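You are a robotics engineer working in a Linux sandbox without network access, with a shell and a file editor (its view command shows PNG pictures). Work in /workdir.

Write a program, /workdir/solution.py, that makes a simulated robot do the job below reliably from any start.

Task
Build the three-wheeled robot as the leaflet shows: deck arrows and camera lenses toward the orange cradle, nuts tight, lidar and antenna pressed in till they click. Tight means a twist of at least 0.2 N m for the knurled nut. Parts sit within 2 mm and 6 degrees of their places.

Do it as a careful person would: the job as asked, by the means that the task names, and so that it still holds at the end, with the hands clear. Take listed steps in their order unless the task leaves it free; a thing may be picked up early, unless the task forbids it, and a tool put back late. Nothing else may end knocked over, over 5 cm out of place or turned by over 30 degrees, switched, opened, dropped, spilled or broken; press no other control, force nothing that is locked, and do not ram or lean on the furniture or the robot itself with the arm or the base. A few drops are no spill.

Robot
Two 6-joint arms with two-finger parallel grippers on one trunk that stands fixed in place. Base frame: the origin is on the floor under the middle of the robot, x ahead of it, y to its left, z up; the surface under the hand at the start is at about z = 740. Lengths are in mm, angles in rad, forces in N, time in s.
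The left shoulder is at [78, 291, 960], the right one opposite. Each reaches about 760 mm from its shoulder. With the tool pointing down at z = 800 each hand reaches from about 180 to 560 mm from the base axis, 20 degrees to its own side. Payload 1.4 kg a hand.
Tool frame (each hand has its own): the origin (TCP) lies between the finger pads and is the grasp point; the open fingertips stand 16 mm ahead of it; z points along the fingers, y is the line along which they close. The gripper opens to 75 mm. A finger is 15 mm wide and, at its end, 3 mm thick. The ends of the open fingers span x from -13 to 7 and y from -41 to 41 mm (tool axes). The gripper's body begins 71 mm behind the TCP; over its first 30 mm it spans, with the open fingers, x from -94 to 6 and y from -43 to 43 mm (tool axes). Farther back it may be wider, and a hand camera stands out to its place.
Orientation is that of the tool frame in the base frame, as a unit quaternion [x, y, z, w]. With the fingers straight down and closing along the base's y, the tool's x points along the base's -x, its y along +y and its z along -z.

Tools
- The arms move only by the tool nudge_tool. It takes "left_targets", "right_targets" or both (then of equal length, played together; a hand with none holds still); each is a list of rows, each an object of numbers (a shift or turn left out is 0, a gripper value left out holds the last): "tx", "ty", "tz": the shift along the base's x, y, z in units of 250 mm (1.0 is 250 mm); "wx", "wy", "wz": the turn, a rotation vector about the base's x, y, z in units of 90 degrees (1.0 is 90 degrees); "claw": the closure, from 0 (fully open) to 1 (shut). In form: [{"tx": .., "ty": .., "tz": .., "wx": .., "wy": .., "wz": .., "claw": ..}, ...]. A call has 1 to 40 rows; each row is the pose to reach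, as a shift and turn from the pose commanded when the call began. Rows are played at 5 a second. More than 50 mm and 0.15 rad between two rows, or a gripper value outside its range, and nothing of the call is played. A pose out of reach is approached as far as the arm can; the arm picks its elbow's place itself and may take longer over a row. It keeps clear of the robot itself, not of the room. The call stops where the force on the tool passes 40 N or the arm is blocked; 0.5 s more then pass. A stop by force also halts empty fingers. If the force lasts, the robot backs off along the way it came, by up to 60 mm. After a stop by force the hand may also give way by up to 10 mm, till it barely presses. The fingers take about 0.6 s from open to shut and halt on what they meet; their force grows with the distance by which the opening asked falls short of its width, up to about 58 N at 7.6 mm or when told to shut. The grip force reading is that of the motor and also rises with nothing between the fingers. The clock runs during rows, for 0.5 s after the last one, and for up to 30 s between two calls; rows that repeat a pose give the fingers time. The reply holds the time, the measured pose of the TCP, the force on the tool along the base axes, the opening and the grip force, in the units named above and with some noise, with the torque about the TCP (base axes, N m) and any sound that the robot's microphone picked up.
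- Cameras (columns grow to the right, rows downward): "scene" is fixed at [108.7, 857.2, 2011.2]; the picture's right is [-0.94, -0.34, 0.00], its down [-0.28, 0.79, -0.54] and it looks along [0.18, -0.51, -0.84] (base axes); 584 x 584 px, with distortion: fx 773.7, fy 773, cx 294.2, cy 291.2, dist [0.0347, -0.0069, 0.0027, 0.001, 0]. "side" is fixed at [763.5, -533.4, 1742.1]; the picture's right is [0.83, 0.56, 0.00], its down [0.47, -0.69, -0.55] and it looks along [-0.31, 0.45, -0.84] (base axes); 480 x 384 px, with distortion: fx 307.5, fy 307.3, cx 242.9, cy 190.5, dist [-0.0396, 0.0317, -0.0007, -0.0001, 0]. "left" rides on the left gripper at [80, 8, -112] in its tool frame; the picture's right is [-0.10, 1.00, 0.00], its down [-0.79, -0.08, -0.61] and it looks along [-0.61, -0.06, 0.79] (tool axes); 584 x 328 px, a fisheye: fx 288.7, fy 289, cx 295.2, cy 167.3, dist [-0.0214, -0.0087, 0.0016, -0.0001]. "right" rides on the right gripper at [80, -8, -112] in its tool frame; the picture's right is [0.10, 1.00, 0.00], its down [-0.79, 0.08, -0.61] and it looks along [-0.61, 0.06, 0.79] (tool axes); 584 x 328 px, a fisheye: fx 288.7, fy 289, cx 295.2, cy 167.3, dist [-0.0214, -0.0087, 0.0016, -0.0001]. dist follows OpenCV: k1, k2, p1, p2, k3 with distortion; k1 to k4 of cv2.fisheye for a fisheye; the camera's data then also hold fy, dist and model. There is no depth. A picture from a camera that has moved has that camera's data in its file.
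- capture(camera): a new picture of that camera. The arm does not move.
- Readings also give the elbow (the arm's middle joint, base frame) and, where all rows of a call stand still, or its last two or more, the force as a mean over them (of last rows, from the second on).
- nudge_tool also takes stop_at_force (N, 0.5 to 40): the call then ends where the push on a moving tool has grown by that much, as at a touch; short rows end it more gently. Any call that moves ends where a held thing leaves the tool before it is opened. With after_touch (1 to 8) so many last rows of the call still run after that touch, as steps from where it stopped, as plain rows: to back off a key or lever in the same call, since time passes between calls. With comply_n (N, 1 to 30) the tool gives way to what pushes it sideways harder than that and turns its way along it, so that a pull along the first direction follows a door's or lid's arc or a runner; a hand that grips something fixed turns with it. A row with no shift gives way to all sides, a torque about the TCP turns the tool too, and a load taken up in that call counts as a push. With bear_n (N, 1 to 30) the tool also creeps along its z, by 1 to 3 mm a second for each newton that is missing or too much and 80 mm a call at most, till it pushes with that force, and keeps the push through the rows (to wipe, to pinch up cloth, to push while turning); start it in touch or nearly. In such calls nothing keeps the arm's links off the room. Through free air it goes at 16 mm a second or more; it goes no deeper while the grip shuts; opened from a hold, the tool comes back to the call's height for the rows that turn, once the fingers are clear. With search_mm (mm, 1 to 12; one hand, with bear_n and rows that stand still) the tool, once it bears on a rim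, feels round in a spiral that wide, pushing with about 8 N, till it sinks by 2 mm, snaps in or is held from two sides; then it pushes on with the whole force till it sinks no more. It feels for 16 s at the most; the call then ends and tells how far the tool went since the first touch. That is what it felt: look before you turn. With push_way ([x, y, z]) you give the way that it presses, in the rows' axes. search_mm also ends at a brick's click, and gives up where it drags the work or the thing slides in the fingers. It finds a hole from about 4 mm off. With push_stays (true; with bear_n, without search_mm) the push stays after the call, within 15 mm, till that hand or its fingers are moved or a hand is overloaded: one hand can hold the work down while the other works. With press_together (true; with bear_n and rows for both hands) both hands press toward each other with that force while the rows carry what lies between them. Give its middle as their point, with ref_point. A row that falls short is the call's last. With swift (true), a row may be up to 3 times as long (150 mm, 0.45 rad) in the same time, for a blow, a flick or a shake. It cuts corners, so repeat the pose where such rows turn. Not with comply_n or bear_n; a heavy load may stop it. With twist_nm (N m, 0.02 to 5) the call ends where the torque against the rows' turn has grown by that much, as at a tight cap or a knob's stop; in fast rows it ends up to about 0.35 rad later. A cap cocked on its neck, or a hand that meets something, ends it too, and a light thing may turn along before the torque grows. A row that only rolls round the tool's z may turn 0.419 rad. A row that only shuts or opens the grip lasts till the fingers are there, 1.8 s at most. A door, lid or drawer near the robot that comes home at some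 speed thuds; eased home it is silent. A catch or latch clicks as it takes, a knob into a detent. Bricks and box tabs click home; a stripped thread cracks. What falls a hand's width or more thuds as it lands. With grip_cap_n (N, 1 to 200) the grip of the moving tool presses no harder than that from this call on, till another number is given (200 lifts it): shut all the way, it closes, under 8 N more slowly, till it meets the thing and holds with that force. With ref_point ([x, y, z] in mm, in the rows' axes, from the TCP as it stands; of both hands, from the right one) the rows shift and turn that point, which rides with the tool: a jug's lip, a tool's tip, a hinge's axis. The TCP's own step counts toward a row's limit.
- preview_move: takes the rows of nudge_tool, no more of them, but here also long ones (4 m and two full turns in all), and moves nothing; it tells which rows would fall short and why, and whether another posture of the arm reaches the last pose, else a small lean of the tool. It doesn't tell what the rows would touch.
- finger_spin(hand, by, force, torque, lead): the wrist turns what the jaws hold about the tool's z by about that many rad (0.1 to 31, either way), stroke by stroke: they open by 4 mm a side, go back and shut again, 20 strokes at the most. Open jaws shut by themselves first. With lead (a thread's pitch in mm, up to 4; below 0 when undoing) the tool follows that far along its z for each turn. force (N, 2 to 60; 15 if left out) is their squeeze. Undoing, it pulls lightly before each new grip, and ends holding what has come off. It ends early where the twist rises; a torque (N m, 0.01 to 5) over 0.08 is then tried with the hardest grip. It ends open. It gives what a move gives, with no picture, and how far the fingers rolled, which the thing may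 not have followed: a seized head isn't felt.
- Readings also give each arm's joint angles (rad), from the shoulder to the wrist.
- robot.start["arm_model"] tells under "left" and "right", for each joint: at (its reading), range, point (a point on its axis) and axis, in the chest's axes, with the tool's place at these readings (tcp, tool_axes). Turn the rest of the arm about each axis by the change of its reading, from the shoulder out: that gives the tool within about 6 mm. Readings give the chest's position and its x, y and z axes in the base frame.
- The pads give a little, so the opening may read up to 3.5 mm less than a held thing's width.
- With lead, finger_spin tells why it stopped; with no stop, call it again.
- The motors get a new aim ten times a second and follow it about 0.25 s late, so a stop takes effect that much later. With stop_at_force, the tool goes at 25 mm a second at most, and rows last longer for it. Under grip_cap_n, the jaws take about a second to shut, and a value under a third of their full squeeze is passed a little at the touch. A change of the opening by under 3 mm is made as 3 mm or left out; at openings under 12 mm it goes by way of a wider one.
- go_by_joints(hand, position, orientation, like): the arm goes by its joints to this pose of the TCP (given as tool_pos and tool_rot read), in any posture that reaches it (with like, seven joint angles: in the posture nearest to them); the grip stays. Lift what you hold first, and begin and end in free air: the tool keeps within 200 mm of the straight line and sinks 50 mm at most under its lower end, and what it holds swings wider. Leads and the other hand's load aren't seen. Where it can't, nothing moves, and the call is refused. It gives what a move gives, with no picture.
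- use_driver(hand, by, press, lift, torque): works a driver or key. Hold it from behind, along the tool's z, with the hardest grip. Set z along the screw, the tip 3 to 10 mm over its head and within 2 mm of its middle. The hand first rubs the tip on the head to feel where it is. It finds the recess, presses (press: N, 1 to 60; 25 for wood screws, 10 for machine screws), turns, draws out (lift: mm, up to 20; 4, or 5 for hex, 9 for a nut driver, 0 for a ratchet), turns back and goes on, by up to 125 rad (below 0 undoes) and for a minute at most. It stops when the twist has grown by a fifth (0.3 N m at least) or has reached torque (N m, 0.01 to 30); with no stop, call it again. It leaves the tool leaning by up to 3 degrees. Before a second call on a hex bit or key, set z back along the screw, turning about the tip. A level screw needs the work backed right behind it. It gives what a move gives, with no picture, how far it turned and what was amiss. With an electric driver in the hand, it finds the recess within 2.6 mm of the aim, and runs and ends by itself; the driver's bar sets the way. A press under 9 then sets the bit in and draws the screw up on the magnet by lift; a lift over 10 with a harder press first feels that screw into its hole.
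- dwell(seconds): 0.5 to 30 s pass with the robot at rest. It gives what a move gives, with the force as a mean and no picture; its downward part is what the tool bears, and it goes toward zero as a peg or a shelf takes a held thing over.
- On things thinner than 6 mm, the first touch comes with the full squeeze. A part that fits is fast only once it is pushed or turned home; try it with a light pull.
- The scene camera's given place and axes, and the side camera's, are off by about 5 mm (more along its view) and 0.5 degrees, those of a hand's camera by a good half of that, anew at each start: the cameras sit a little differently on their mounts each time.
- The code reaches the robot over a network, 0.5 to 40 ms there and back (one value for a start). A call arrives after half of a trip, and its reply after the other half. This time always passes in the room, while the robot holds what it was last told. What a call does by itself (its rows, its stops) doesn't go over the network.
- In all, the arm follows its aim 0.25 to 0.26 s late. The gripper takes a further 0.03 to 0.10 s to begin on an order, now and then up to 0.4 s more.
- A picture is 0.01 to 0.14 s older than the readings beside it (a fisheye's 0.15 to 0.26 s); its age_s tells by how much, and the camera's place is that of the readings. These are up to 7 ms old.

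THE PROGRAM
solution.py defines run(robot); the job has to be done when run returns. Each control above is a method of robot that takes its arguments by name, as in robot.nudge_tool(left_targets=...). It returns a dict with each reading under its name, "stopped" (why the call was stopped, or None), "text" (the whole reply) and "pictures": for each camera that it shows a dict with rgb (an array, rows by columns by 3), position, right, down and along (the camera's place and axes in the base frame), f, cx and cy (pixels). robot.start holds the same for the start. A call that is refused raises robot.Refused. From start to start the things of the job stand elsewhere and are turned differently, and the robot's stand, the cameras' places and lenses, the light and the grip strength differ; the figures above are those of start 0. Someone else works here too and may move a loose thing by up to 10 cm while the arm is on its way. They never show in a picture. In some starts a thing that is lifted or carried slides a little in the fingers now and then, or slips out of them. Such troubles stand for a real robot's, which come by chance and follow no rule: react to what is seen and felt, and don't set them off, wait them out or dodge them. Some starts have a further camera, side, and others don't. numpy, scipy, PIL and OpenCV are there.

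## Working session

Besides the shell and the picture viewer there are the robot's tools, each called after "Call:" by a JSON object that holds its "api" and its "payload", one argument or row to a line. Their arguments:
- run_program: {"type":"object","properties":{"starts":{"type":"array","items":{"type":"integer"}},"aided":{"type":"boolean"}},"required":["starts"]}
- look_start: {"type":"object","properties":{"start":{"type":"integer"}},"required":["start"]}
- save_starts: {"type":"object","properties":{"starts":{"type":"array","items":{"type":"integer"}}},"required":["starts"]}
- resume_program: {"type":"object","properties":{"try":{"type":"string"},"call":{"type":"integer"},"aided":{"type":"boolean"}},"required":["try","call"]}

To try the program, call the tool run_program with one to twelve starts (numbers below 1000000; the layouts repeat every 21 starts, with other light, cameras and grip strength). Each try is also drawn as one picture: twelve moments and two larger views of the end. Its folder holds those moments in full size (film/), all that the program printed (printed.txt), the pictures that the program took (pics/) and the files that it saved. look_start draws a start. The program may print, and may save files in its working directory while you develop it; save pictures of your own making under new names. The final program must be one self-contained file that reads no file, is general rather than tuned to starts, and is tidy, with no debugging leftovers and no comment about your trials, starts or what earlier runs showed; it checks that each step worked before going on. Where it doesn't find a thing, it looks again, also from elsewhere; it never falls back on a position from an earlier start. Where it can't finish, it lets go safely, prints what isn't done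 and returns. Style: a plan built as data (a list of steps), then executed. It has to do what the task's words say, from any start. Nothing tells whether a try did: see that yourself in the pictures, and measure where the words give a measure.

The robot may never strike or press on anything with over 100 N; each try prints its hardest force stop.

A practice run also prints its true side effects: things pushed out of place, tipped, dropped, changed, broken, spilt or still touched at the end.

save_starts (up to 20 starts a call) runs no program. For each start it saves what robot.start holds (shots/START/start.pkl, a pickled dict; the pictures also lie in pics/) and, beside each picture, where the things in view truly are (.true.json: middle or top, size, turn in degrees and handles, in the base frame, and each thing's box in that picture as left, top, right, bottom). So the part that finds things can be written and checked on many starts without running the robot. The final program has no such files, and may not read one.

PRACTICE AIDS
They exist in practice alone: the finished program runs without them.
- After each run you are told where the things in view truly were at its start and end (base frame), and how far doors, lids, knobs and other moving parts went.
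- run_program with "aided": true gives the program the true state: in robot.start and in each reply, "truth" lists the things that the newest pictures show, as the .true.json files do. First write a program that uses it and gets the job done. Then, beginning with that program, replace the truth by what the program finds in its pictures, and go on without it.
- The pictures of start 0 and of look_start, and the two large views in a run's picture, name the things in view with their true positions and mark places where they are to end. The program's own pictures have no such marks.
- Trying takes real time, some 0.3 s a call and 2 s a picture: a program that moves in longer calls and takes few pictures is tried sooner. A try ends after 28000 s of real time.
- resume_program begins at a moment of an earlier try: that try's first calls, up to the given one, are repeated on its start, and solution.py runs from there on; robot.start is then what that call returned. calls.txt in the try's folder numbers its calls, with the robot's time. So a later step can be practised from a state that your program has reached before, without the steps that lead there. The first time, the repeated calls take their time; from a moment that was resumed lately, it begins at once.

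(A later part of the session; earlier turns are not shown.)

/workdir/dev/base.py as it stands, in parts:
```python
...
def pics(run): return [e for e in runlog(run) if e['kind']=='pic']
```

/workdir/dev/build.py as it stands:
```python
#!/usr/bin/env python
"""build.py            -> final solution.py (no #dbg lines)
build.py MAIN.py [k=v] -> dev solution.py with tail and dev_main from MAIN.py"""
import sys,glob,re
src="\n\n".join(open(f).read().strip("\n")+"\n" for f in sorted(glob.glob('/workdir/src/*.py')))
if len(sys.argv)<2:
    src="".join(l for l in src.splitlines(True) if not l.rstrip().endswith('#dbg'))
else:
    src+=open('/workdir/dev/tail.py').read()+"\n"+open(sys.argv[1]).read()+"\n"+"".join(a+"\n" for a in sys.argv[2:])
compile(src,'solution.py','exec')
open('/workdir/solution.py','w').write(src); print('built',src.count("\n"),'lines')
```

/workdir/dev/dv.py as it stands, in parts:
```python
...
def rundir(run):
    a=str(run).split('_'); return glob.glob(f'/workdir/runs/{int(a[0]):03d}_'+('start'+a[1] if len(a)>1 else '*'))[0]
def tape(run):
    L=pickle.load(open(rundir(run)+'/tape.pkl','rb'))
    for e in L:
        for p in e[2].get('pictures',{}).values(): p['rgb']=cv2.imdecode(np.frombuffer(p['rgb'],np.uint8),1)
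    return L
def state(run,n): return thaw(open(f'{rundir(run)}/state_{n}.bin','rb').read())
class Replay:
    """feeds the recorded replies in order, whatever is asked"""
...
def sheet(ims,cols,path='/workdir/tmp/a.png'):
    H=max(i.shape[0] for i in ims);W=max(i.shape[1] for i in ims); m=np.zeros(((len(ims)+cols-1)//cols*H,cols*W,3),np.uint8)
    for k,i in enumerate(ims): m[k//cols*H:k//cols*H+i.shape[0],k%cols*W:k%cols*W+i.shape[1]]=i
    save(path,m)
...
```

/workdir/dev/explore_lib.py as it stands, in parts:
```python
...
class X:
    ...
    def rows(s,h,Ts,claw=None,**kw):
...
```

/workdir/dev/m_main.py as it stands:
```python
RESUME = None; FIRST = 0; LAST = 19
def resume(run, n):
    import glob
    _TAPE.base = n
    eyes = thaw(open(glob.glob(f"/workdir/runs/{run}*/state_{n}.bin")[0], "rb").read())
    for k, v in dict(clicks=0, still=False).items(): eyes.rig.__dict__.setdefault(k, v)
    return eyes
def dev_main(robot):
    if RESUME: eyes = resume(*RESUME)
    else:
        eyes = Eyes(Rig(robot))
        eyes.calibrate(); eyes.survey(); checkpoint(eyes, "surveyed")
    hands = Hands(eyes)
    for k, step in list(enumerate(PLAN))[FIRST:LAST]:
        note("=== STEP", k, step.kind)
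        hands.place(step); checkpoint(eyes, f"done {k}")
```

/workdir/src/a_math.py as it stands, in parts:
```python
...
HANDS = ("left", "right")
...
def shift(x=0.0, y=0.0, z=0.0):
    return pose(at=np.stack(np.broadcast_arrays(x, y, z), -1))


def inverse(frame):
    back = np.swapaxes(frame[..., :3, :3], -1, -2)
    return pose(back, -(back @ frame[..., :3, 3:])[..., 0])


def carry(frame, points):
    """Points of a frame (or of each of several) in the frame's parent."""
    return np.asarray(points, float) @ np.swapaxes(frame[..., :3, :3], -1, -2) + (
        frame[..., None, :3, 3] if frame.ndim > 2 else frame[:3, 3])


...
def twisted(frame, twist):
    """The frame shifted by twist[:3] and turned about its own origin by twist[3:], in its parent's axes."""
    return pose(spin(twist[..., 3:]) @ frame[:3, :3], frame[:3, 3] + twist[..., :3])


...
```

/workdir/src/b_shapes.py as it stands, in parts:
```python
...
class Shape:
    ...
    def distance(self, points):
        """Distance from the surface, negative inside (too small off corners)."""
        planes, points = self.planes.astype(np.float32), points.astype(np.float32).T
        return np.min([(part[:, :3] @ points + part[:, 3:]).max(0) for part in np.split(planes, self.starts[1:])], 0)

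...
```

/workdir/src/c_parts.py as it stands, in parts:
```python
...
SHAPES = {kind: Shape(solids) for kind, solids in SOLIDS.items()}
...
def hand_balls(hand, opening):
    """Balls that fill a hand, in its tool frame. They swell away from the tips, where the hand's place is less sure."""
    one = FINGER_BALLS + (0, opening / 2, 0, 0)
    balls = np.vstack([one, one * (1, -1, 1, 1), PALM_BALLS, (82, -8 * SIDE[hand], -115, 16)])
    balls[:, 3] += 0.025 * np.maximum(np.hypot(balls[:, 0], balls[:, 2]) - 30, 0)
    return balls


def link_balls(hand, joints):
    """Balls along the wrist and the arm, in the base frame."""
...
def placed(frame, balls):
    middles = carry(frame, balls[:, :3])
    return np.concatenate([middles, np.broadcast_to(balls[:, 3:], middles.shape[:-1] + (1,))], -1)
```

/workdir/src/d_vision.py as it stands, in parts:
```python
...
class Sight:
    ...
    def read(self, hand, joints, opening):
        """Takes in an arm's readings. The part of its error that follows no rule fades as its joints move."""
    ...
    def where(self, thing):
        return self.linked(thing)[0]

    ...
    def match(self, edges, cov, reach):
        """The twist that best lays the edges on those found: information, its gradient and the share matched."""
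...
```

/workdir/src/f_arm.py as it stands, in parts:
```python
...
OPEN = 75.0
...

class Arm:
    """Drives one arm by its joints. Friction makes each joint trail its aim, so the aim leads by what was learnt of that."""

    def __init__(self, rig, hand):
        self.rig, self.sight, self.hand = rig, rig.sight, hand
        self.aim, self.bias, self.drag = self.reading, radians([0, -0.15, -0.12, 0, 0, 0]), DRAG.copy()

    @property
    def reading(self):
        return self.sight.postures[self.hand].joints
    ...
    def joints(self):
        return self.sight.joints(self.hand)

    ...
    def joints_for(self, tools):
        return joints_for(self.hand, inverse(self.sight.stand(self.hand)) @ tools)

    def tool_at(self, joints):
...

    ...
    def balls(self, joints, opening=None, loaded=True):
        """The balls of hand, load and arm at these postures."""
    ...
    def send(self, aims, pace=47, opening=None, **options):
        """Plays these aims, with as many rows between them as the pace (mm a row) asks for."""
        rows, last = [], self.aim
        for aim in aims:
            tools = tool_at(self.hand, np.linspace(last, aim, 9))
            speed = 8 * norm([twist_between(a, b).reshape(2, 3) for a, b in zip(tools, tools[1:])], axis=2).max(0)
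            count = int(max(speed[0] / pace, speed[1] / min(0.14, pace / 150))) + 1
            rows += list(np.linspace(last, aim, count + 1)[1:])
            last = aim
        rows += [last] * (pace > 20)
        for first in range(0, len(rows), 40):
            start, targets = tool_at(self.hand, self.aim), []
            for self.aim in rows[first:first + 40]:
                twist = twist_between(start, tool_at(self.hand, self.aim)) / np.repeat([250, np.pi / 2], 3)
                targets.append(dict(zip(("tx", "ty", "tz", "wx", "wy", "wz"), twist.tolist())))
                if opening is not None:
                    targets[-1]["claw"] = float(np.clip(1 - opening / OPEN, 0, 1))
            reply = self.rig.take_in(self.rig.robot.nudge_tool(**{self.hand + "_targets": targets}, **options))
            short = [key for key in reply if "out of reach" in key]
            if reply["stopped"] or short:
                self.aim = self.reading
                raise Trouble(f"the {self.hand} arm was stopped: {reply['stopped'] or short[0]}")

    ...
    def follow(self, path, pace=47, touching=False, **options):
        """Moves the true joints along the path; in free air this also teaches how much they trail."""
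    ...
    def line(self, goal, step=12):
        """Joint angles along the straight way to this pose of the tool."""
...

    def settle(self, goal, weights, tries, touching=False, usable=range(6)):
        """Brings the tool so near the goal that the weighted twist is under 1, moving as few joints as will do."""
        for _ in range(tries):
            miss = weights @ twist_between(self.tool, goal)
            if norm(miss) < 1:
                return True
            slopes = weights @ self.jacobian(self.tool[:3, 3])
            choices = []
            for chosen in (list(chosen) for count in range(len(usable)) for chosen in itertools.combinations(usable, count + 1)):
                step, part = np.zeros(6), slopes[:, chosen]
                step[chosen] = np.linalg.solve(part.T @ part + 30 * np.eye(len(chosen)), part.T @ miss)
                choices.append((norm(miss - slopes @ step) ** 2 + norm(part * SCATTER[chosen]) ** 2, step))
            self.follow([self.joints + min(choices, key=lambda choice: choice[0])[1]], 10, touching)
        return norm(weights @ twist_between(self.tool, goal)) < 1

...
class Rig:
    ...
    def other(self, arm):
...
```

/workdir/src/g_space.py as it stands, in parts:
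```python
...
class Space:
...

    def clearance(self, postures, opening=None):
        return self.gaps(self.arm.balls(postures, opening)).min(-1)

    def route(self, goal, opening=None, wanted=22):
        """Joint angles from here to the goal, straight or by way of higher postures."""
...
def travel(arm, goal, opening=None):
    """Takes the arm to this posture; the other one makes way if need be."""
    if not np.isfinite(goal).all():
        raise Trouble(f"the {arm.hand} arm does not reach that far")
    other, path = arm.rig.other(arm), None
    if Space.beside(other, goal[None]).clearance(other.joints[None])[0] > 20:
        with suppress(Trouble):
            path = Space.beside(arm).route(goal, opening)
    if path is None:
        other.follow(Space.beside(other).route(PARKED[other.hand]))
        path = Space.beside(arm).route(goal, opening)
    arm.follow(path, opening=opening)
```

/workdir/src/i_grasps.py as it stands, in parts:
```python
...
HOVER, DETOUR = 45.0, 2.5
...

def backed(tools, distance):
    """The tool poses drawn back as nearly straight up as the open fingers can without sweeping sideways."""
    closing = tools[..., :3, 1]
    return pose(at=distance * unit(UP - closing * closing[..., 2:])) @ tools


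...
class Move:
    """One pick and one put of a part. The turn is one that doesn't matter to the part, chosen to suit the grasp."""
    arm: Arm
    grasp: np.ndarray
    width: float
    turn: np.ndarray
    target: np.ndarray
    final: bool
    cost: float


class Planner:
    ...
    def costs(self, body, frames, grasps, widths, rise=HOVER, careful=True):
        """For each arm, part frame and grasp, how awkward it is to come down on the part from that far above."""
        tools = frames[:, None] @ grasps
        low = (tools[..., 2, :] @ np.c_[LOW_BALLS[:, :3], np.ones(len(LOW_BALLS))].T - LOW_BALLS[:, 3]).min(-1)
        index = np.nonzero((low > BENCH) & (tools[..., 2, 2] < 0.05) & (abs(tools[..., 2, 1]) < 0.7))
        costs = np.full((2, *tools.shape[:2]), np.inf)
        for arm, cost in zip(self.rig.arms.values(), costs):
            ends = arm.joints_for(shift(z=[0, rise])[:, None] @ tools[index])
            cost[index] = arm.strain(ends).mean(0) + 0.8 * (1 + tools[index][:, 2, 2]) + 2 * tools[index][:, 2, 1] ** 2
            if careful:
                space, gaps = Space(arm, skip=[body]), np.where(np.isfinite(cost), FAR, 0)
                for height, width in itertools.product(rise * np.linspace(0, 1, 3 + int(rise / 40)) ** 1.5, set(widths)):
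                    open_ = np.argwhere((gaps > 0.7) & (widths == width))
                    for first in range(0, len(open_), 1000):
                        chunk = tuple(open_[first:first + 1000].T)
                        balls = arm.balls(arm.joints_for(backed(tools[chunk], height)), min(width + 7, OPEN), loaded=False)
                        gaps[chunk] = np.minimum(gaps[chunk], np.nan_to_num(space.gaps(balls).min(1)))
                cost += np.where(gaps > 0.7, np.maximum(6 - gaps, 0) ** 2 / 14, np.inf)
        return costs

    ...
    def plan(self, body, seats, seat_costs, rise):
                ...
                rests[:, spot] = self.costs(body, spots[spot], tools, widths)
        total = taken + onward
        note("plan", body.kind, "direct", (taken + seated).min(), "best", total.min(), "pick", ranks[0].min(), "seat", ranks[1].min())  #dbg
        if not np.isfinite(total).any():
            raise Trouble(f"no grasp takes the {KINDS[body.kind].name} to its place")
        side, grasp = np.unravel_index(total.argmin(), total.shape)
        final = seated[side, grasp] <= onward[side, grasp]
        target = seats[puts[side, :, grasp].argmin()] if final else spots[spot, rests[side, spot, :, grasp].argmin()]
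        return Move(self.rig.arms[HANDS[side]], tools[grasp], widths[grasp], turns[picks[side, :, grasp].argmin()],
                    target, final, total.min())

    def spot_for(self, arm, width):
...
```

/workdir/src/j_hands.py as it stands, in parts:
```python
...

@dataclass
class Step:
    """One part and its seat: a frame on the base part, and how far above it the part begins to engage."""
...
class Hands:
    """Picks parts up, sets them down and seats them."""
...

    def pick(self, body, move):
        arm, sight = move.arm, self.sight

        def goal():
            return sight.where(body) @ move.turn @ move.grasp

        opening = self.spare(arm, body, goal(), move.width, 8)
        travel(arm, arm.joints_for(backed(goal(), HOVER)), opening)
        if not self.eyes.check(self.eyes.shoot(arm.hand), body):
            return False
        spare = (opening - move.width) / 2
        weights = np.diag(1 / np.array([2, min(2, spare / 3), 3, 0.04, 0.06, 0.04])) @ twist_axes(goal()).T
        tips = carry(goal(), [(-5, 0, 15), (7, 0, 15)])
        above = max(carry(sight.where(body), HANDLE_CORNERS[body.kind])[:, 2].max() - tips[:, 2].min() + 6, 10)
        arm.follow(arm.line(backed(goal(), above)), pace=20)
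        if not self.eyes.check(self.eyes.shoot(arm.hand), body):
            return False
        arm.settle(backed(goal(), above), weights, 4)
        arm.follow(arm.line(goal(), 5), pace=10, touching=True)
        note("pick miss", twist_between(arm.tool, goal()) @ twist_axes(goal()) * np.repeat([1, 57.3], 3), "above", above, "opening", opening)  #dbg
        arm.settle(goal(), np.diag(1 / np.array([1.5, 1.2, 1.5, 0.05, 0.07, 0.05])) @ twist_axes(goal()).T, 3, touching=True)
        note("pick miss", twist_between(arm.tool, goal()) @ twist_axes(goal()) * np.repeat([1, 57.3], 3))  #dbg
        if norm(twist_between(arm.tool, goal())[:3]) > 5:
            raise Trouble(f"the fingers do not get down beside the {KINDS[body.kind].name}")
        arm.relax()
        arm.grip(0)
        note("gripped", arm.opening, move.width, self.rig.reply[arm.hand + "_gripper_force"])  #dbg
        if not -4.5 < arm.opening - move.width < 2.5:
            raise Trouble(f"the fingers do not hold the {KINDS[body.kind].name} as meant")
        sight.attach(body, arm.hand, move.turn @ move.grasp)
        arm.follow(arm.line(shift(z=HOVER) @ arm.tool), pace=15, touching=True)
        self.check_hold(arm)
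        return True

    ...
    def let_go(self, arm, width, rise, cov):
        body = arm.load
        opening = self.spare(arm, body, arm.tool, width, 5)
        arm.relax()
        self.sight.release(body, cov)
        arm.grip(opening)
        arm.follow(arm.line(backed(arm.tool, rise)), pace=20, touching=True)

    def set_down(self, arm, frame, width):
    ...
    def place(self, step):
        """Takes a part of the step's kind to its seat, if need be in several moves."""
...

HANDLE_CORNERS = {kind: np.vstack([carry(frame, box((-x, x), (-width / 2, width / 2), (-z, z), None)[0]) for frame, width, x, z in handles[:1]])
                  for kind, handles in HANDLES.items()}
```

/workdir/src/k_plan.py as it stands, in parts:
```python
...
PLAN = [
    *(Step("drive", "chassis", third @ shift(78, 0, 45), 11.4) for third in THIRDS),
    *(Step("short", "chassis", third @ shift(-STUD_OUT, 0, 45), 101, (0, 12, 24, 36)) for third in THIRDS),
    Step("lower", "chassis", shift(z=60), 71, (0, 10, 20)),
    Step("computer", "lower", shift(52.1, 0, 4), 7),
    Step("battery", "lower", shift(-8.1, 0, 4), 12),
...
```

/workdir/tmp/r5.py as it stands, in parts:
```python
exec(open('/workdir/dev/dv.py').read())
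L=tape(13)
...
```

```bash
cd /workdir && ./n | head -120
```

```text
/workdir/runs/015_start14
[41 50s] === STEP 0 drive
[41 50s] plan drive direct 0.66 best 0.66 pick 0.25 seat 0.66
[41 50s] move left 35.10 True [344.02 -21.09 785.03] [-25.82 23.76 124.88 33.07 -1.05 -25.89] [-43.54 51.11 73.25 56.29 0.5 -43.48]
[48 60s] pick miss [-0.41 -0.18 0.33 -0.02 0.24 -0.58] above 18.81 opening 51.10
[48 60s] pick miss [-0.41 -0.18 0.33 -0.02 0.24 -0.58]
[50 62s] gripped 35.50 35.10 49.80
[62 83s] approach [-0.51 0.79 4.63 3. 3.65 -0.11] lean [ 2.95 3.82 -0. ]
[63 85s] rub 0 [-0.63 1.93 0.09 3.29 3.89 0.02] swing 7 lag [ 0.58 1.54 -1.31 0.16 0.08 0. ]
[64 87s] rub 1 [-1.55 -1. -5.1 3.72 4.23 -0.38] swing 7.00 lag [-0.69 0.93 -1.17 0.27 0.14 0.01]
[65 90s] down [ -0.88 0.33 -11.47 0.23 0.41 0.16] -0.07 to 0.00
[71 97s] verify (0.64 0.58) [ 0.09 -0.57 0.6 -0.55 -0.14 0.35]
[71 97s] checkpoint done 0
[71 97s] === STEP 1 drive
[71 98s] plan drive direct 3.18 best 3.18 pick 2.03 seat 0.63
[71 98s] move left 51.20 True [460.92 -88.71 785.03] [ 8.54 2.52 167.47 -10.7 -36.98 -60.35] [-45.61 62.92 56.68 29.83 0.12 16.67]
[78 108s] pick miss [-0.29 0.02 -0.16 0.13 0.06 -0.2 ] above 32.52 opening 65.20
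[78 108s] pick miss [-0.29 0.02 -0.16 0.13 0.06 -0.2 ]
[80 110s] gripped 52.70 51.20 50.50
[92 137s] approach [-2.65 -1.62 2.97 1.66 4.61 -0.3 ] lean [ 1.84 4.46 -0. ]
[93 139s] rub 0 [-0.56 1.48 -0.61 1.77 4.91 0.01] swing 7 lag [ 0.76 0.95 -0.55 -0.14 -0.39 0.17]
[94 141s] rub 1 [-2.4 -0.3 -6.3 2.2 5.26 -0.16] swing 7.00 lag [-0.27 1.77 -0.91 0.38 -0.3 0.17]
[95 143s] down [ -1.21 0.56 -12.14 0.24 0.34 0.05] -0.74 to -0.00
[101 150s] verify (0.70 0.54) [-0.13 -0.09 -0.12 0.53 -0.27 -0.18]
[101 151s] checkpoint done 1
[101 151s] === STEP 2 drive
[101 151s] plan drive direct 0.68 best 0.68 pick 0.21 seat 0.64
[101 151s] move left 35.10 True [461.02 46.4 785.02] [ 15.29 60.67 63.75 60.49 -11.53 59.87] [-36.8 56.22 63.57 60.88 0.45 83.24]
[104 161s] relocate (drive) ([464.73 484.47 762.35])
[181 315s] Traceback (most recent call last):
 File "solution.py", line 2153, in run
 try: dev_main(_TAPE)
 ~~~~~~~~^^^^^^^
 File "solution.py", line 2175, in dev_main
 hands.place(step); checkpoint(eyes, f"done {k}")
 ~~~~~~~~~~~^^^^^^
 File "solution.py", line 2067, in place
 body = min((body for body in self.eyes.parts(step.kind) if not body.seated),
 key=lambda body: norm((self.sight.where(body) - self.seat_frame(step))[:3, 3]))
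ValueError: min() iterable argument is empty
```

```bash
cd /workdir && cat > tmp/pics.py <<'EOF'
# pics.py RUN scale cols idx... : pictures of a tape by call number (resumed runs: offset by base)
exec(open('/workdir/dev/dv.py').read())
import re
run=sys.argv[1]; sc=float(sys.argv[2]); cols=int(sys.argv[3]); L=tape(run)
base=int(re.match(r'\[(\d+)',open(rundir(run)+'/notes.txt').read())[1]); base=base if base>20 else 0
caps=[i+base for i,e in enumerate(L) if e[0]=='capture']
want=[]
for a in sys.argv[4:]:
    lo,_,hi=a.partition('-'); want+=[c for c in caps if int(lo)<=c<=int(hi or lo)]
ims=[]
for c in want:
    cam=L[c-base][1]['camera']; im=L[c-base][2]['pictures'][cam]['rgb']
    im=cv2.resize((255*(im/255.)**.75).astype(np.uint8),None,fx=sc,fy=sc,interpolation=cv2.INTER_CUBIC); cv2.putText(im,f'{c} {cam}',(4,14),0,.5,(255,255,0),1); ims.append(im)
print(want); sheet(ims,cols)
EOF
python tmp/pics.py 15 1 3 86-108
```

```text
[86, 90, 91, 100, 101, 104, 108]
```

View /workdir/tmp/a.png

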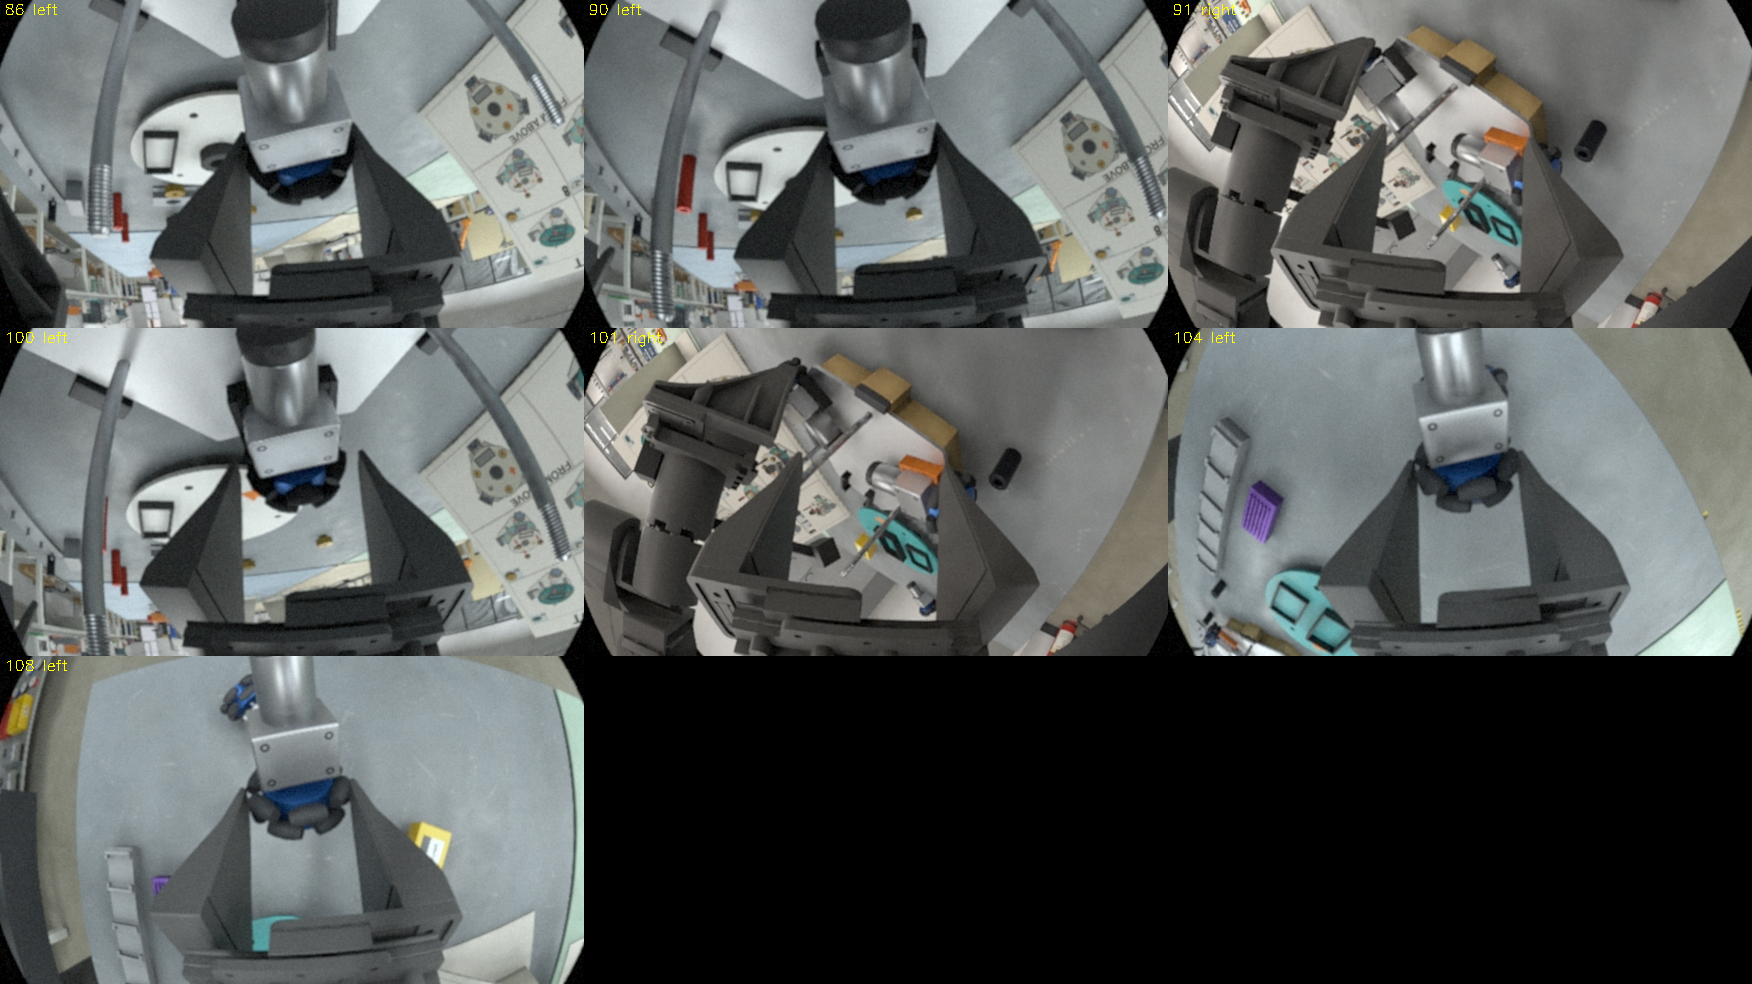

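```bash
cd /workdir && python - <<'EOF'
p='src/f_arm.py'; s=open(p).read()
s=s.replace('''        """Plays these aims, with as many rows between them as the pace (mm a row) asks for."""''','''        """Plays these aims, with as many rows between them as the pace (mm a row) asks for. The fingers move from half way on."""''')
s=s.replace("""            for self.aim in rows[first:first + 40]:
""","""            for row, self.aim in enumerate(rows[first:first + 40], first):
""")
s=s.replace("""                if opening is not None:
""","""                if opening is not None and row >= (len(rows) - 2) // 2:
""")
s=s.replace('''    def settle(self''','''    def rise(self, height, pace=20):
        """Draws the hand back by this much, or as far as it reaches."""
        path = self.joints_for((shift(z=np.linspace(0, height, 8)[1:]) @ self.tool) if self.load
                               else np.array([backed(self.tool, part * height / 7) for part in range(1, 8)]))
        reached = np.isfinite(path).all(1) & (path[:, 2] > 0.3)
        self.follow(path[reached] if reached.all() else [*path[reached], self.joints - (0, height / 500, 0, 0, 0, 0)], pace, touching=True)

    def settle(self''')
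open(p,'w').write(s)
p='src/i_grasps.py'; s=open(p).read()
a=s.index("def backed("); b=s.index("@dataclass\nclass Move")
bk=s[a:b]; s=s[:a]+s[b:]
open(p,'w').write(s)
p='src/f_arm.py'; s=open(p).read()
s=s.replace("class Arm:\n",bk+"class Arm:\n")
open(p,'w').write(s)
p='src/g_space.py'; s=open(p).read()
s=s.replace("""    other, path = arm.rig.other(arm), None
""","""    other, path, widest = arm.rig.other(arm), None, max(arm.opening, opening or 0)
""").replace("route(goal, opening)\n    if","route(goal, widest)\n    if").replace("route(goal, opening)\n    arm.follow","route(goal, widest)\n    arm.follow")
open(p,'w').write(s)
p='src/j_hands.py'; s=open(p).read()
s=s.replace("""        arm.follow(arm.line(backed(arm.tool, rise)), pace=20, touching=True)
""","""        arm.rise(max(rise, self.overlap(body, arm.tool) + 8))
""")
s=s.replace("""        tips = carry(goal(), [(-5, 0, 15), (7, 0, 15)])
        above = max(carry(sight.where(body), HANDLE_CORNERS[body.kind])[:, 2].max() - tips[:, 2].min() + 6, 10)
""","""        above = np.clip(self.overlap(body, goal()) + 6, 10, HOVER - 8)
""")
s=s.replace("""    def pick(self""","""    def overlap(self, body, tool):
        \"\"\"How far the fingertips reach down beside the part.\"\"\"
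        skin = carry(self.sight.where(body), body.shape.skin)
        tips = carry(tool, [(-5, 0, 15), (7, 0, 15)])
        return skin[norm((skin - tips[0])[:, :2], axis=1) < 30, 2].max(initial=0) - tips[:, 2].min()

    def pick(self""")
s=s.replace("""        arm.follow(arm.line(shift(z=HOVER) @ arm.tool), pace=15, touching=True)
""","""        arm.rise(HOVER, pace=15)
""")
s=s[:s.index("HANDLE_CORNERS = {")].rstrip()+"\n"
open(p,'w').write(s)
EOF
python dev/build.py dev/m_main.py "RESUME=('013',41)" LAST=13; grep -n "done" runs/015*/notes.txt;  python dev/build.py dev/m_main.py "RESUME=('015',71)" FIRST=1 LAST=13
```

```text
built 2186 lines
40:[71 97s] checkpoint done 0
71:[101 151s] checkpoint done 1
183:    hands.place(step); checkpoint(eyes, f"done {k}")
built 2187 lines
```

Call:
{"api": "resume_program", "payload": {
  "try": "015_start14",
  "call": 71,
  "aided": true
}}

```text
start 14: the program ran to its end; ended at 222 s after 69 calls; force stops 0; side effects: ov drive3 is still touched; picture: runs/016_start14/film.png
truly, at the start (base frame, mm): drive unit middle [234.0, 364.0, 761.0], turned 76.0 degrees; drive unit middle [471.0, 480.0, 761.0], turned 135.0 degrees; drive unit middle [291.0, 170.0, 771.0], turned 180.0 degrees; short spacer middle [285.0, -45.0, 755.0], turned 93.0 degrees; short spacer middle [311.0, 111.0, 755.0], turned -38.0 degrees; short spacer middle [242.0, -422.0, 761.0], turned 21.0 degrees; long spacer middle [352.0, -408.0, 765.0], turned -141.0 degrees; long spacer middle [352.0, -506.0, 765.0], turned -76.0 degrees; long spacer middle [359.0, -247.0, 765.0], turned -102.0 degrees; lower deck middle [470.0, 215.0, 760.0], turned -90.0 degrees; upper deck middle [470.0, -255.0, 761.0], turned -90.0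 degrees; robot battery middle [606.0, 350.0, 755.0], turned 71.0 degrees; robot computer middle [348.0, 308.0, 751.0], turned 92.0 degrees; stereo camera middle [292.0, -389.0, 754.0], turned -100.0 degrees; knurled nut middle [575.0, -485.0, 748.0], turned 81.0 degrees; knurled nut middle [435.0, -371.0, 748.0], turned 6.0 degrees
truly, at the end (base frame, mm): drive unit middle [462.0, -82.0, 785.0], turned -60.0 degrees; drive unit middle [461.0, 44.0, 785.0], turned 60.0 degrees; drive unit middle [352.0, -19.0, 785.0], turned 180.0 degrees; short spacer middle [285.0, -45.0, 755.0], turned 93.0 degrees; short spacer middle [311.0, 111.0, 755.0], turned -38.0 degrees; short spacer middle [242.0, -422.0, 761.0], turned 21.0 degrees; long spacer middle [352.0, -408.0, 765.0], turned -141.0 degrees; long spacer middle [352.0, -506.0, 765.0], turned -76.0 degrees; long spacer middle [359.0, -247.0, 765.0], turned -102.0 degrees; lower deck middle [470.0, 215.0, 760.0], turned -90.0 degrees; upper deck middle [470.0, -255.0, 761.0], turned -90.0 degrees; robot battery middle [606.0, 350.0, 755.0], turned 71.0 degrees; robot computer middle [348.0, 308.0, 751.0], turned 92.0 degrees; stereo camera middle [292.0, -389.0, 754.0], turned -100.0 degrees; knurled nut middle [575.0, -485.0, 748.0], turned 81.0 degrees; knurled nut middle [435.0, -371.0, 748.0], turned 6.0 degrees
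, pace, **options)
    ~~~~~~~~~^^^^^^^^^^^^^^^^^^^^^^^^^^^^^^^^^^^
  File "solution.py", line 1269, in send
    raise Trouble(f"the {self.hand} arm was stopped: {reply['stopped'] or short[0]}")
<run_path>.Trouble: the right arm was stopped: right hand out of reach, approached as far as the arm can

calls 69 pics 14 real 139s in calls 95s
```

```bash
cd /workdir && ./n "" "pick miss" | head -120
```

```text
/workdir/runs/016_start14
[71 34s] === STEP 1 drive
[71 35s] plan drive direct 3.18 best 3.18 pick 2.03 seat 0.63
[71 35s] move left 51.20 True [460.92 -88.71 785.03] [ 8.54 2.52 167.47 -10.7 -36.98 -60.35] [-45.61 62.92 56.68 29.83 0.12 16.67]
[83 48s] gripped 52.90 51.20 50.00
[95 72s] approach [-2.37 -0.5 9.4 2.14 4.14 -0.11] lean [ 1.84 4.46 -0. ]
[96 74s] rub 0 [-3.38 0.34 1.22 2.29 4.82 -0.04] swing 7 lag [ 0.73 2.28 -2.01 1.17 -0.03 -0.06]
[97 75s] rub 1 [-1.91 -1.44 1.4 2.2 4.65 -0.21] swing 7.00 lag [-0.29 2.56 -1.81 0.8 0.08 -0.05]
[98 77s] rub 2 [-2.47 1.03 -8.8 2.63 5.12 -0.02] swing 8.49 lag [ 0.85 1.25 -1.22 1.18 -0.02 -0.16]
[99 79s] down [ -1.01 0.03 -11.95 0.21 0.65 0.09] -0.55 to -0.00
[105 85s] verify (0.65 0.60) [-0.22 -0.19 -0.09 -0.05 0.32 -0.23]
[105 86s] checkpoint done 1
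[105 86s] === STEP 2 drive
[105 86s] plan drive direct 0.68 best 0.68 pick 0.21 seat 0.64
[105 86s] move left 35.10 True [461.02 46.41 785.02] [ 15.3 60.63 63.82 60.41 -11.54 59.89] [-36.8 56.25 63.55 60.9 0.45 83.25]
[120 101s] gripped 35.70 35.10 49.90
[130 118s] approach [-3.87 0.94 3.56 4.91 0.94 -0.22] lean [ 4.78 0.64 -0. ]
[131 119s] rub 0 [-0.25 2. -2.35 4.84 0.97 -0.01] swing 7 lag [ 0.48 0.74 -0.87 -0.02 -0.09 -0.09]
[132 121s] rub 1 [-1.85 -0.72 -8.46 5.24 1.39 -0.41] swing 7.00 lag [-0.72 1.24 -1.05 0.34 -0.06 -0.11]
[133 123s] down [ -0.62 1.66 -11.36 0.98 -0.53 0.16] 0.04 to -0.00
[138 128s] verify (0.57) [ 0.26 -0.4 0.77 -1.01 -1.34 0.45]
[138 129s] checkpoint done 2
[138 129s] === STEP 3 short
[138 132s] plan short direct 1.02 best 1.02 pick 0.35 seat 0.93
[138 132s] move right 14 True [487.99 -21.17 785.02] [ 64.23 37.82 110.69 38.2 13.3 -68.58] [ 23.75 57.37 65.98 55.23 -15.02 99.1 ]
[140 139s] TEXT (right hand out of reach, approached as far as the arm can: row 12 (row 12: the arm would meet the robot's body; short by 8.0 mm and 0.14 rad))
[140 139s] Traceback (most recent call last):
 File "solution.py", line 2161, in run
 try: dev_main(_TAPE)
 ~~~~~~~~^^^^^^^
 File "solution.py", line 2183, in dev_main
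 hands.place(step); checkpoint(eyes, f"done {k}")
 ~~~~~~~~~~~^^^^^^
 File "solution.py", line 2084, in place
 if self.pick(body, move):
 ~~~~~~~~~^^^^^^^^^^^^
 File "solution.py", line 1873, in pick
 travel(arm, arm.joints_for(backed(goal(), HOVER)), opening)
 ~~~~~~^^^^^^^^^^^^^^^^^^^^^^^^^^^^^^^^^^^^^^^^^^^^^^^^^^^^^
 File "solution.py", line 1504, in travel
 arm.follow(path, opening=opening)
 ~~~~~~~~~~^^^^^^^^^^^^^^^^^^^^^^^
 File "solution.py", line 1288, in follow
 self.send(aims + aims[-1:], pace, **options)
 ~~~~~~~~~^^^^^^^^^^^^^^^^^^^^^^^^^^^^^^^^^^^
 File "solution.py", line 1269, in send
 raise Trouble(f"the {self.hand} arm was stopped: {reply['stopped'] or short[0]}")
<run_path>.Trouble: the right arm was stopped: right hand out of reach, approached as far as the arm can
```

```bash
cd /workdir && cat > tmp/r6.py <<'EOF'
exec(open('/workdir/dev/dv.py').read())
ECHO=False
L=tape(16); eyes=state(16,138); eyes.rig.robot=R=Replay(L,138-71); S=eyes.sight
os_=Arm.send
def send(a,aims,*x,**k):
    print(a.hand,np.degrees(a.aim)); 
    for q in aims: print('  ',np.degrees(q),tool_at(a.hand,q)[:3,3])
    if a.hand=='right':
        r=L[R.i+1]; st=tool_at(a.hand,a.aim); print(len(r[1]['right_targets']))
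        tr=[b for b in S.bodies if b.kind=='trunk'][0]
        for n,t in enumerate(r[1]['right_targets']):
            T=twisted(st,np.array([t[k] for k in ("tx","ty","tz","wx","wy","wz")])*np.repeat([250,np.pi/2],3)); q=joints_for('right',T)
            B=np.vstack([placed(T,hand_balls('right',75)),link_balls('right',q)]); d=tr.shape.distance(B[:,:3])-B[:,3]
            o=eyes.rig.arms['left']; Bo=o.balls(o.joints[None])[0]; d2=(cdist(B[:,:3],Bo[:,:3])-B[:,3:]-Bo[:,3])
            print(n+1,np.degrees(q),T[:3,3],d.min().round(),B[d.argmin()],d2.min().round())
    os_(a,aims,*x,**k)
Arm.send=send
try: Hands(eyes).place(PLAN[3])
except BaseException as e: print(repr(e))
print(L[-1][2]['text'])
EOF
OMP_NUM_THREADS=1 python tmp/r6.py | cut -c1-170
```

```text
left [-37.11  53.97  56.18  70.59  -1.93  79.72]
   [-37.11  55.5   56.18  70.59  -1.93  79.72] [464.38  55.29 836.51]
   [-37.11  43.08  56.18  70.4   -1.93  79.72] [477.77  45.16 936.33]
   [26.3  -6.3  86.26 82.07  0.51 -3.84] [ 289.84  408.65 1082.12]
   [ 26.37  -9.8  101.26  68.15   0.53  -2.32] [ 298.02  414.27 1033.34]
   [ 26.37  -9.8  101.26  68.15   0.53  -2.32] [ 298.02  414.27 1033.34]
right [ 59.76  11.83 148.39 -19.44  38.66 -19.14]
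   [ 59.99  12.36 147.66 -18.69  36.94 -20.3 ] [311.12 -89.44 827.93]
   [ 64.66  31.84 106.85  45.41  11.39 -70.99] [270.07 -28.39 812.66]
   [ 64.66  31.84 106.85  45.41  11.39 -70.99] [270.07 -28.39 812.66]
15
1 [ 59.99  12.36 147.66 -18.69  36.94 -20.3 ] [311.12 -89.44 827.93] 26.0 [ 211.74 -180.78  870.26   18.78] 302.0
2 [ 60.38  13.98 144.26 -13.35  34.81 -24.52] [310.09 -82.54 824.12] 34.0 [ 220.15 -176.55  879.68   18.78] 295.0
3 [ 60.77  15.61 140.86  -8.    32.68 -28.75] [308.67 -75.99 820.79] 33.0 [219.47 -49.65 928.07  33.8 ] 288.0
4 [ 61.16  17.23 137.46  -2.66  30.55 -32.97] [306.85 -69.76 817.92] 32.0 [220.85 -40.92 927.16  33.8 ] 282.0
5 [ 61.55  18.85 134.06   2.68  28.42 -37.2 ] [304.6  -63.85 815.51] 32.0 [221.87 -32.57 926.58  33.8 ] 276.0
6 [ 61.94  20.48 130.66   8.02  26.29 -41.42] [301.94 -58.26 813.54] 32.0 [222.54 -24.6  926.34  33.8 ] 270.0
7 [ 62.32  22.1  127.26  13.36  24.16 -45.65] [298.82 -52.99 812.02] 30.0 [213.23  13.55 868.86  16.22] 265.0
8 [ 62.71  23.72 123.86  18.71  22.03 -49.87] [295.25 -48.05 810.94] 24.0 [204.66  13.25 826.6   13.72] 260.0
9 [ 63.1   25.35 120.46  24.05  19.9  -54.09] [291.2  -43.43 810.31] 16.0 [196.84  11.42 827.53  13.72] 255.0
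10 [ 63.49  26.97 117.06  29.39  17.77 -58.32] [286.67 -39.15 810.15] 9.0 [189.27   9.11 830.01  13.72] 251.0
11 [ 63.88  28.59 113.65  34.73  15.65 -62.54] [281.64 -35.21 810.47] 1.0 [182.03   6.45 833.98  13.72] 246.0
12 [ 64.27  30.21 110.25  40.07  13.52 -66.77] [276.11 -31.63 811.3 ] -6.0 [175.2    3.58 839.37  13.72] 237.0
13 [ 64.66  31.84 106.85  45.41  11.39 -70.99] [270.07 -28.39 812.66] -12.0 [168.83   0.64 846.08  13.72] 229.0
14 [ 64.66  31.84 106.85  45.41  11.39 -70.99] [270.07 -28.39 812.66] -12.0 [168.83   0.64 846.08  13.72] 229.0
15 [ 64.66  31.84 106.85  45.41  11.39 -70.99] [270.07 -28.39 812.66] -12.0 [168.83   0.64 846.08  13.72] 229.0
Trouble('the right arm was stopped: right hand out of reach, approached as far as the arm can')
t: 222.2
left_tool_pos: [296.7, 415.0, 1032.6]
left_tool_rot: [-0.24, 0.956, 0.037, 0.164]
left_force: [3.3, 0.7, 2.8]
left_ft_torque: [-0.01, 0.05, -0.01]
left_gripper_width: 41.7
left_gripper_force: 0.1
left_joint angles: [-0.456, -0.159, 0.0, 1.758, 1.204, 1.576, 0.037]
left_elbow: [41.0, 290.1, 1221.0]
right_tool_pos: [285.9, -39.6, 815.1]
right_tool_rot: [0.87, -0.468, 0.148, -0.045]
right_force: [-0.4, -2.9, 0.6]
right_ft_torque: [0.08, -0.07, -0.1]
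right_gripper_width: 26.4
right_gripper_force: 0.0
right_joint angles: [1.107, 0.471, 0.0, 2.014, 0.572, 1.871, -1.059]
right_elbow: [122.9, -174.8, 1195.2]
right hand out of reach, approached as far as the arm can: row 12 (row 12: the arm would meet the robot's body; short by 8.0 mm and 0.14 rad)
right joints allow a turn about the tool's z of: [3.316, -0.873]
chest position: [-0.0, 0.1, 960.0]
chest axes: [[1.0, 0.0, 0.0], [0.0, 1.0, 0.0], [0.0, 0.0, 1.0]]
```

```bash
cd /workdir && python - <<'EOF'
p='src/g_space.py'; s=open(p).read()
s=s.replace("""    def clearance(self, postures, opening=None):
        return self.gaps(self.arm.balls(postures, opening)).min(-1)
""","""    def clearance(self, postures, opening=None, loaded=True):
        \"\"\"The least gap at each posture. The robot guards its trunk by the aims that it is given, so these keep off it too.\"\"\"
        arm = self.arm
        gaps = self.gaps(arm.balls(postures, opening, loaded)).min(-1)
        aimed = tool_at(arm.hand, postures + arm.reading - arm.joints)
        near = aimed[:, 0, 3] < 350
        if near.any():
            balls = placed(aimed[near], hand_balls(arm.hand, arm.opening if opening is None else opening)[::3])
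            trunk = SHAPES["trunk"].distance(balls[..., :3].reshape(-1, 3)).reshape(len(balls), -1) - balls[..., 3]
            gaps[near] = np.minimum(gaps[near], trunk.min(1) - 12)
        return gaps
""")
open(p,'w').write(s)
p='src/i_grasps.py'; s=open(p).read()
s=s.replace("""                        balls = arm.balls(arm.joints_for(backed(tools[chunk], height)), min(width + 7, OPEN), loaded=False)
                        gaps[chunk] = np.minimum(gaps[chunk], np.nan_to_num(space.gaps(balls).min(1)))
""","""                        found = space.clearance(arm.joints_for(backed(tools[chunk], height)), min(width + 7, OPEN), loaded=False)
                        gaps[chunk] = np.minimum(gaps[chunk], np.nan_to_num(found))
""")
open(p,'w').write(s)
EOF
sed -n '/def distance/,/def hit/p' src/b_shapes.py; python dev/build.py dev/m_main.py "RESUME=('016',138)" FIRST=3 LAST=13
```

```text
    def distance(self, points):
        """Distance from the surface, negative inside (too small off corners)."""
        planes, points = self.planes.astype(np.float32), points.astype(np.float32).T
        return np.min([(part[:, :3] @ points + part[:, 3:]).max(0) for part in np.split(planes, self.starts[1:])], 0)

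    def hit(self, origin, ways):
built 2196 lines
```

Call:
{"api": "resume_program", "payload": {
  "try": "016_start14",
  "call": 138,
  "aided": true
}}

```text
start 14: the program ran to its end; ended at 240 s after 15 calls; force stops 0; side effects: ov short1 is still touched; picture: runs/017_start14/film.png
truly, at the start (base frame, mm): drive unit middle [234.0, 364.0, 761.0], turned 76.0 degrees; drive unit middle [471.0, 480.0, 761.0], turned 135.0 degrees; drive unit middle [291.0, 170.0, 771.0], turned 180.0 degrees; short spacer middle [285.0, -45.0, 755.0], turned 93.0 degrees; short spacer middle [311.0, 111.0, 755.0], turned -38.0 degrees; short spacer middle [242.0, -422.0, 761.0], turned 21.0 degrees; long spacer middle [352.0, -408.0, 765.0], turned -141.0 degrees; long spacer middle [352.0, -506.0, 765.0], turned -76.0 degrees; long spacer middle [359.0, -247.0, 765.0], turned -102.0 degrees; lower deck middle [470.0, 215.0, 760.0], turned -90.0 degrees; upper deck middle [470.0, -255.0, 761.0], turned -90.0 degrees; robot battery middle [606.0, 350.0, 755.0], turned 71.0 degrees; robot computer middle [348.0, 308.0, 751.0], turned 92.0 degrees; stereo camera middle [292.0, -389.0, 754.0], turned -100.0 degrees; knurled nut middle [575.0, -485.0, 748.0], turned 81.0 degrees; knurled nut middle [435.0, -371.0, 748.0], turned 6.0 degrees
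truly, at the end (base frame, mm): drive unit middle [462.0, -82.0, 785.0], turned -60.0 degrees; drive unit middle [461.0, 44.0, 785.0], turned 60.0 degrees; drive unit middle [352.0, -19.0, 785.0], turned -180.0 degrees; short spacer middle [286.0, -47.0, 800.0], turned 92.0 degrees; short spacer middle [311.0, 111.0, 755.0], turned -38.0 degrees; short spacer middle [242.0, -422.0, 761.0], turned 21.0 degrees; long spacer middle [352.0, -408.0, 765.0], turned -141.0 degrees; long spacer middle [352.0, -506.0, 765.0], turned -76.0 degrees; long spacer middle [359.0, -247.0, 765.0], turned -102.0 degrees; lower deck middle [470.0, 215.0, 760.0], turned -90.0 degrees; upper deck middle [470.0, -255.0, 761.0], turned -90.0 degrees; robot battery middle [606.0, 350.0, 755.0], turned 71.0 degrees; robot computer middle [348.0, 308.0, 751.0], turned 92.0 degrees; stereo camera middle [292.0, -389.0, 754.0], turned -100.0 degrees; knurled nut middle [575.0, -485.0, 748.0], turned 81.0 degrees; knurled nut middle [435.0, -371.0, 748.0], turned 6.0 degrees
in place
    elif self.seat(move.arm, step, move):
         ~~~~~~~~~^^^^^^^^^^^^^^^^^^^^^^
  File "solution.py", line 2065, in seat
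    raise Trouble(f"the {KINDS[step.kind].name} is not held so that it reaches its seat")
<run_path>.Trouble: the short spacer is not held so that it reaches its seat

calls 15 pics 3 real 100s in calls 19s
```

```bash
cd /workdir && ./n "" "pick miss" | head -120
```

```text
/workdir/runs/017_start14
[138 76s] === STEP 3 short
[138 80s] plan short direct 1.27 best 1.27 pick 0.35 seat 0.93
[138 80s] move right 14 True [487.99 -21.17 785.02] [ 45.94 24.93 161.28 -56.65 -10.03 -7.45] [ 23.6 41.52 105.38 -5.2 -38.45 -37.14]
[150 96s] gripped 13.40 14 50.30
[153 100s] Traceback (most recent call last):
 File "solution.py", line 2170, in run
 try: dev_main(_TAPE)
 ~~~~~~~~^^^^^^^
 File "solution.py", line 2192, in dev_main
 hands.place(step); checkpoint(eyes, f"done {k}")
 ~~~~~~~~~~~^^^^^^
 File "solution.py", line 2096, in place
 elif self.seat(move.arm, step, move):
 ~~~~~~~~~^^^^^^^^^^^^^^^^^^^^^^
 File "solution.py", line 2065, in seat
 raise Trouble(f"the {KINDS[step.kind].name} is not held so that it reaches its seat")
<run_path>.Trouble: the short spacer is not held so that it reaches its seat
```

```bash
cd /workdir && python - <<'EOF'
p='src/i_grasps.py'; s=open(p).read()
s=s.replace("""        return Move(self.rig.arms[HANDS[side]], tools[grasp], widths[grasp], turns[picks[side, :, grasp].argmin()],
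                    target, final, total.min())
""","""        spun = turns[picks[side, :, grasp].argmin()]
        return Move(self.rig.arms[HANDS[side]], spun @ tools[grasp], widths[grasp], target @ inverse(spun), final, total.min())
""")
s=s.replace('''    """One pick and one put of a part. The turn is one that doesn't matter to the part, chosen to suit the grasp."""''','''    """One pick and one put of a part: at its seat if final, else on the bench."""''')
s=s.replace("    turn: np.ndarray\n    target","    target")
open(p,'w').write(s)
p='src/j_hands.py'; s=open(p).read()
s=s.replace("@ move.turn @ move.grasp","@ move.grasp").replace("move.turn @ move.grasp","move.grasp")
open(p,'w').write(s)
EOF
python dev/build.py dev/m_main.py "RESUME=('016',138)" FIRST=3 LAST=13
```

```text
built 2195 lines
```

Call:
{"api": "resume_program", "payload": {
  "try": "016_start14",
  "call": 138,
  "aided": true
}}

```text
start 14: the program ran to its end; ended at 818 s after 379 calls; force stops 0; side effects: none; picture: runs/018_start14/film.png
truly, at the start (base frame, mm): drive unit middle [234.0, 364.0, 761.0], turned 76.0 degrees; drive unit middle [471.0, 480.0, 761.0], turned 135.0 degrees; drive unit middle [291.0, 170.0, 771.0], turned 180.0 degrees; short spacer middle [285.0, -45.0, 755.0], turned 93.0 degrees; short spacer middle [311.0, 111.0, 755.0], turned -38.0 degrees; short spacer middle [242.0, -422.0, 761.0], turned 21.0 degrees; long spacer middle [352.0, -408.0, 765.0], turned -141.0 degrees; long spacer middle [352.0, -506.0, 765.0], turned -76.0 degrees; long spacer middle [359.0, -247.0, 765.0], turned -102.0 degrees; lower deck middle [470.0, 215.0, 760.0], turned -90.0 degrees; upper deck middle [470.0, -255.0, 761.0], turned -90.0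 degrees; robot battery middle [606.0, 350.0, 755.0], turned 71.0 degrees; robot computer middle [348.0, 308.0, 751.0], turned 92.0 degrees; stereo camera middle [292.0, -389.0, 754.0], turned -100.0 degrees; knurled nut middle [575.0, -485.0, 748.0], turned 81.0 degrees; knurled nut middle [435.0, -371.0, 748.0], turned 6.0 degrees
truly, at the end (base frame, mm): drive unit middle [463.0, -83.0, 785.0], turned -59.0 degrees; drive unit middle [461.0, 43.0, 785.0], turned 60.0 degrees; drive unit middle [353.0, -21.0, 785.0], turned -179.0 degrees; short spacer middle [491.0, -20.0, 785.0], turned 100.0 degrees; short spacer middle [391.0, 37.0, 785.0], turned 136.0 degrees; short spacer middle [393.0, -78.0, 785.0], turned -112.0 degrees; long spacer middle [392.0, 37.0, 829.0], turned 95.0 degrees; long spacer middle [393.0, -78.0, 829.0], turned 51.0 degrees; long spacer middle [492.0, -19.0, 829.0], turned -171.0 degrees; lower deck middle [425.0, -20.0, 809.0], turned -89.0 degrees; upper deck middle [426.0, -20.0, 863.0], turned -90.0 degrees; robot battery middle [434.0, -20.0, 820.0], turned -89.0 degrees; robot computer middle [373.0, -21.0, 815.0], turned 91.0 degrees; stereo camera middle [292.0, -389.0, 754.0], turned -100.0 degrees; knurled nut middle [575.0, -485.0, 748.0], turned 81.0 degrees; knurled nut middle [435.0, -371.0, 748.0], turned 6.0 degrees
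calls 379 pics 86 real 769s in calls 684s
```

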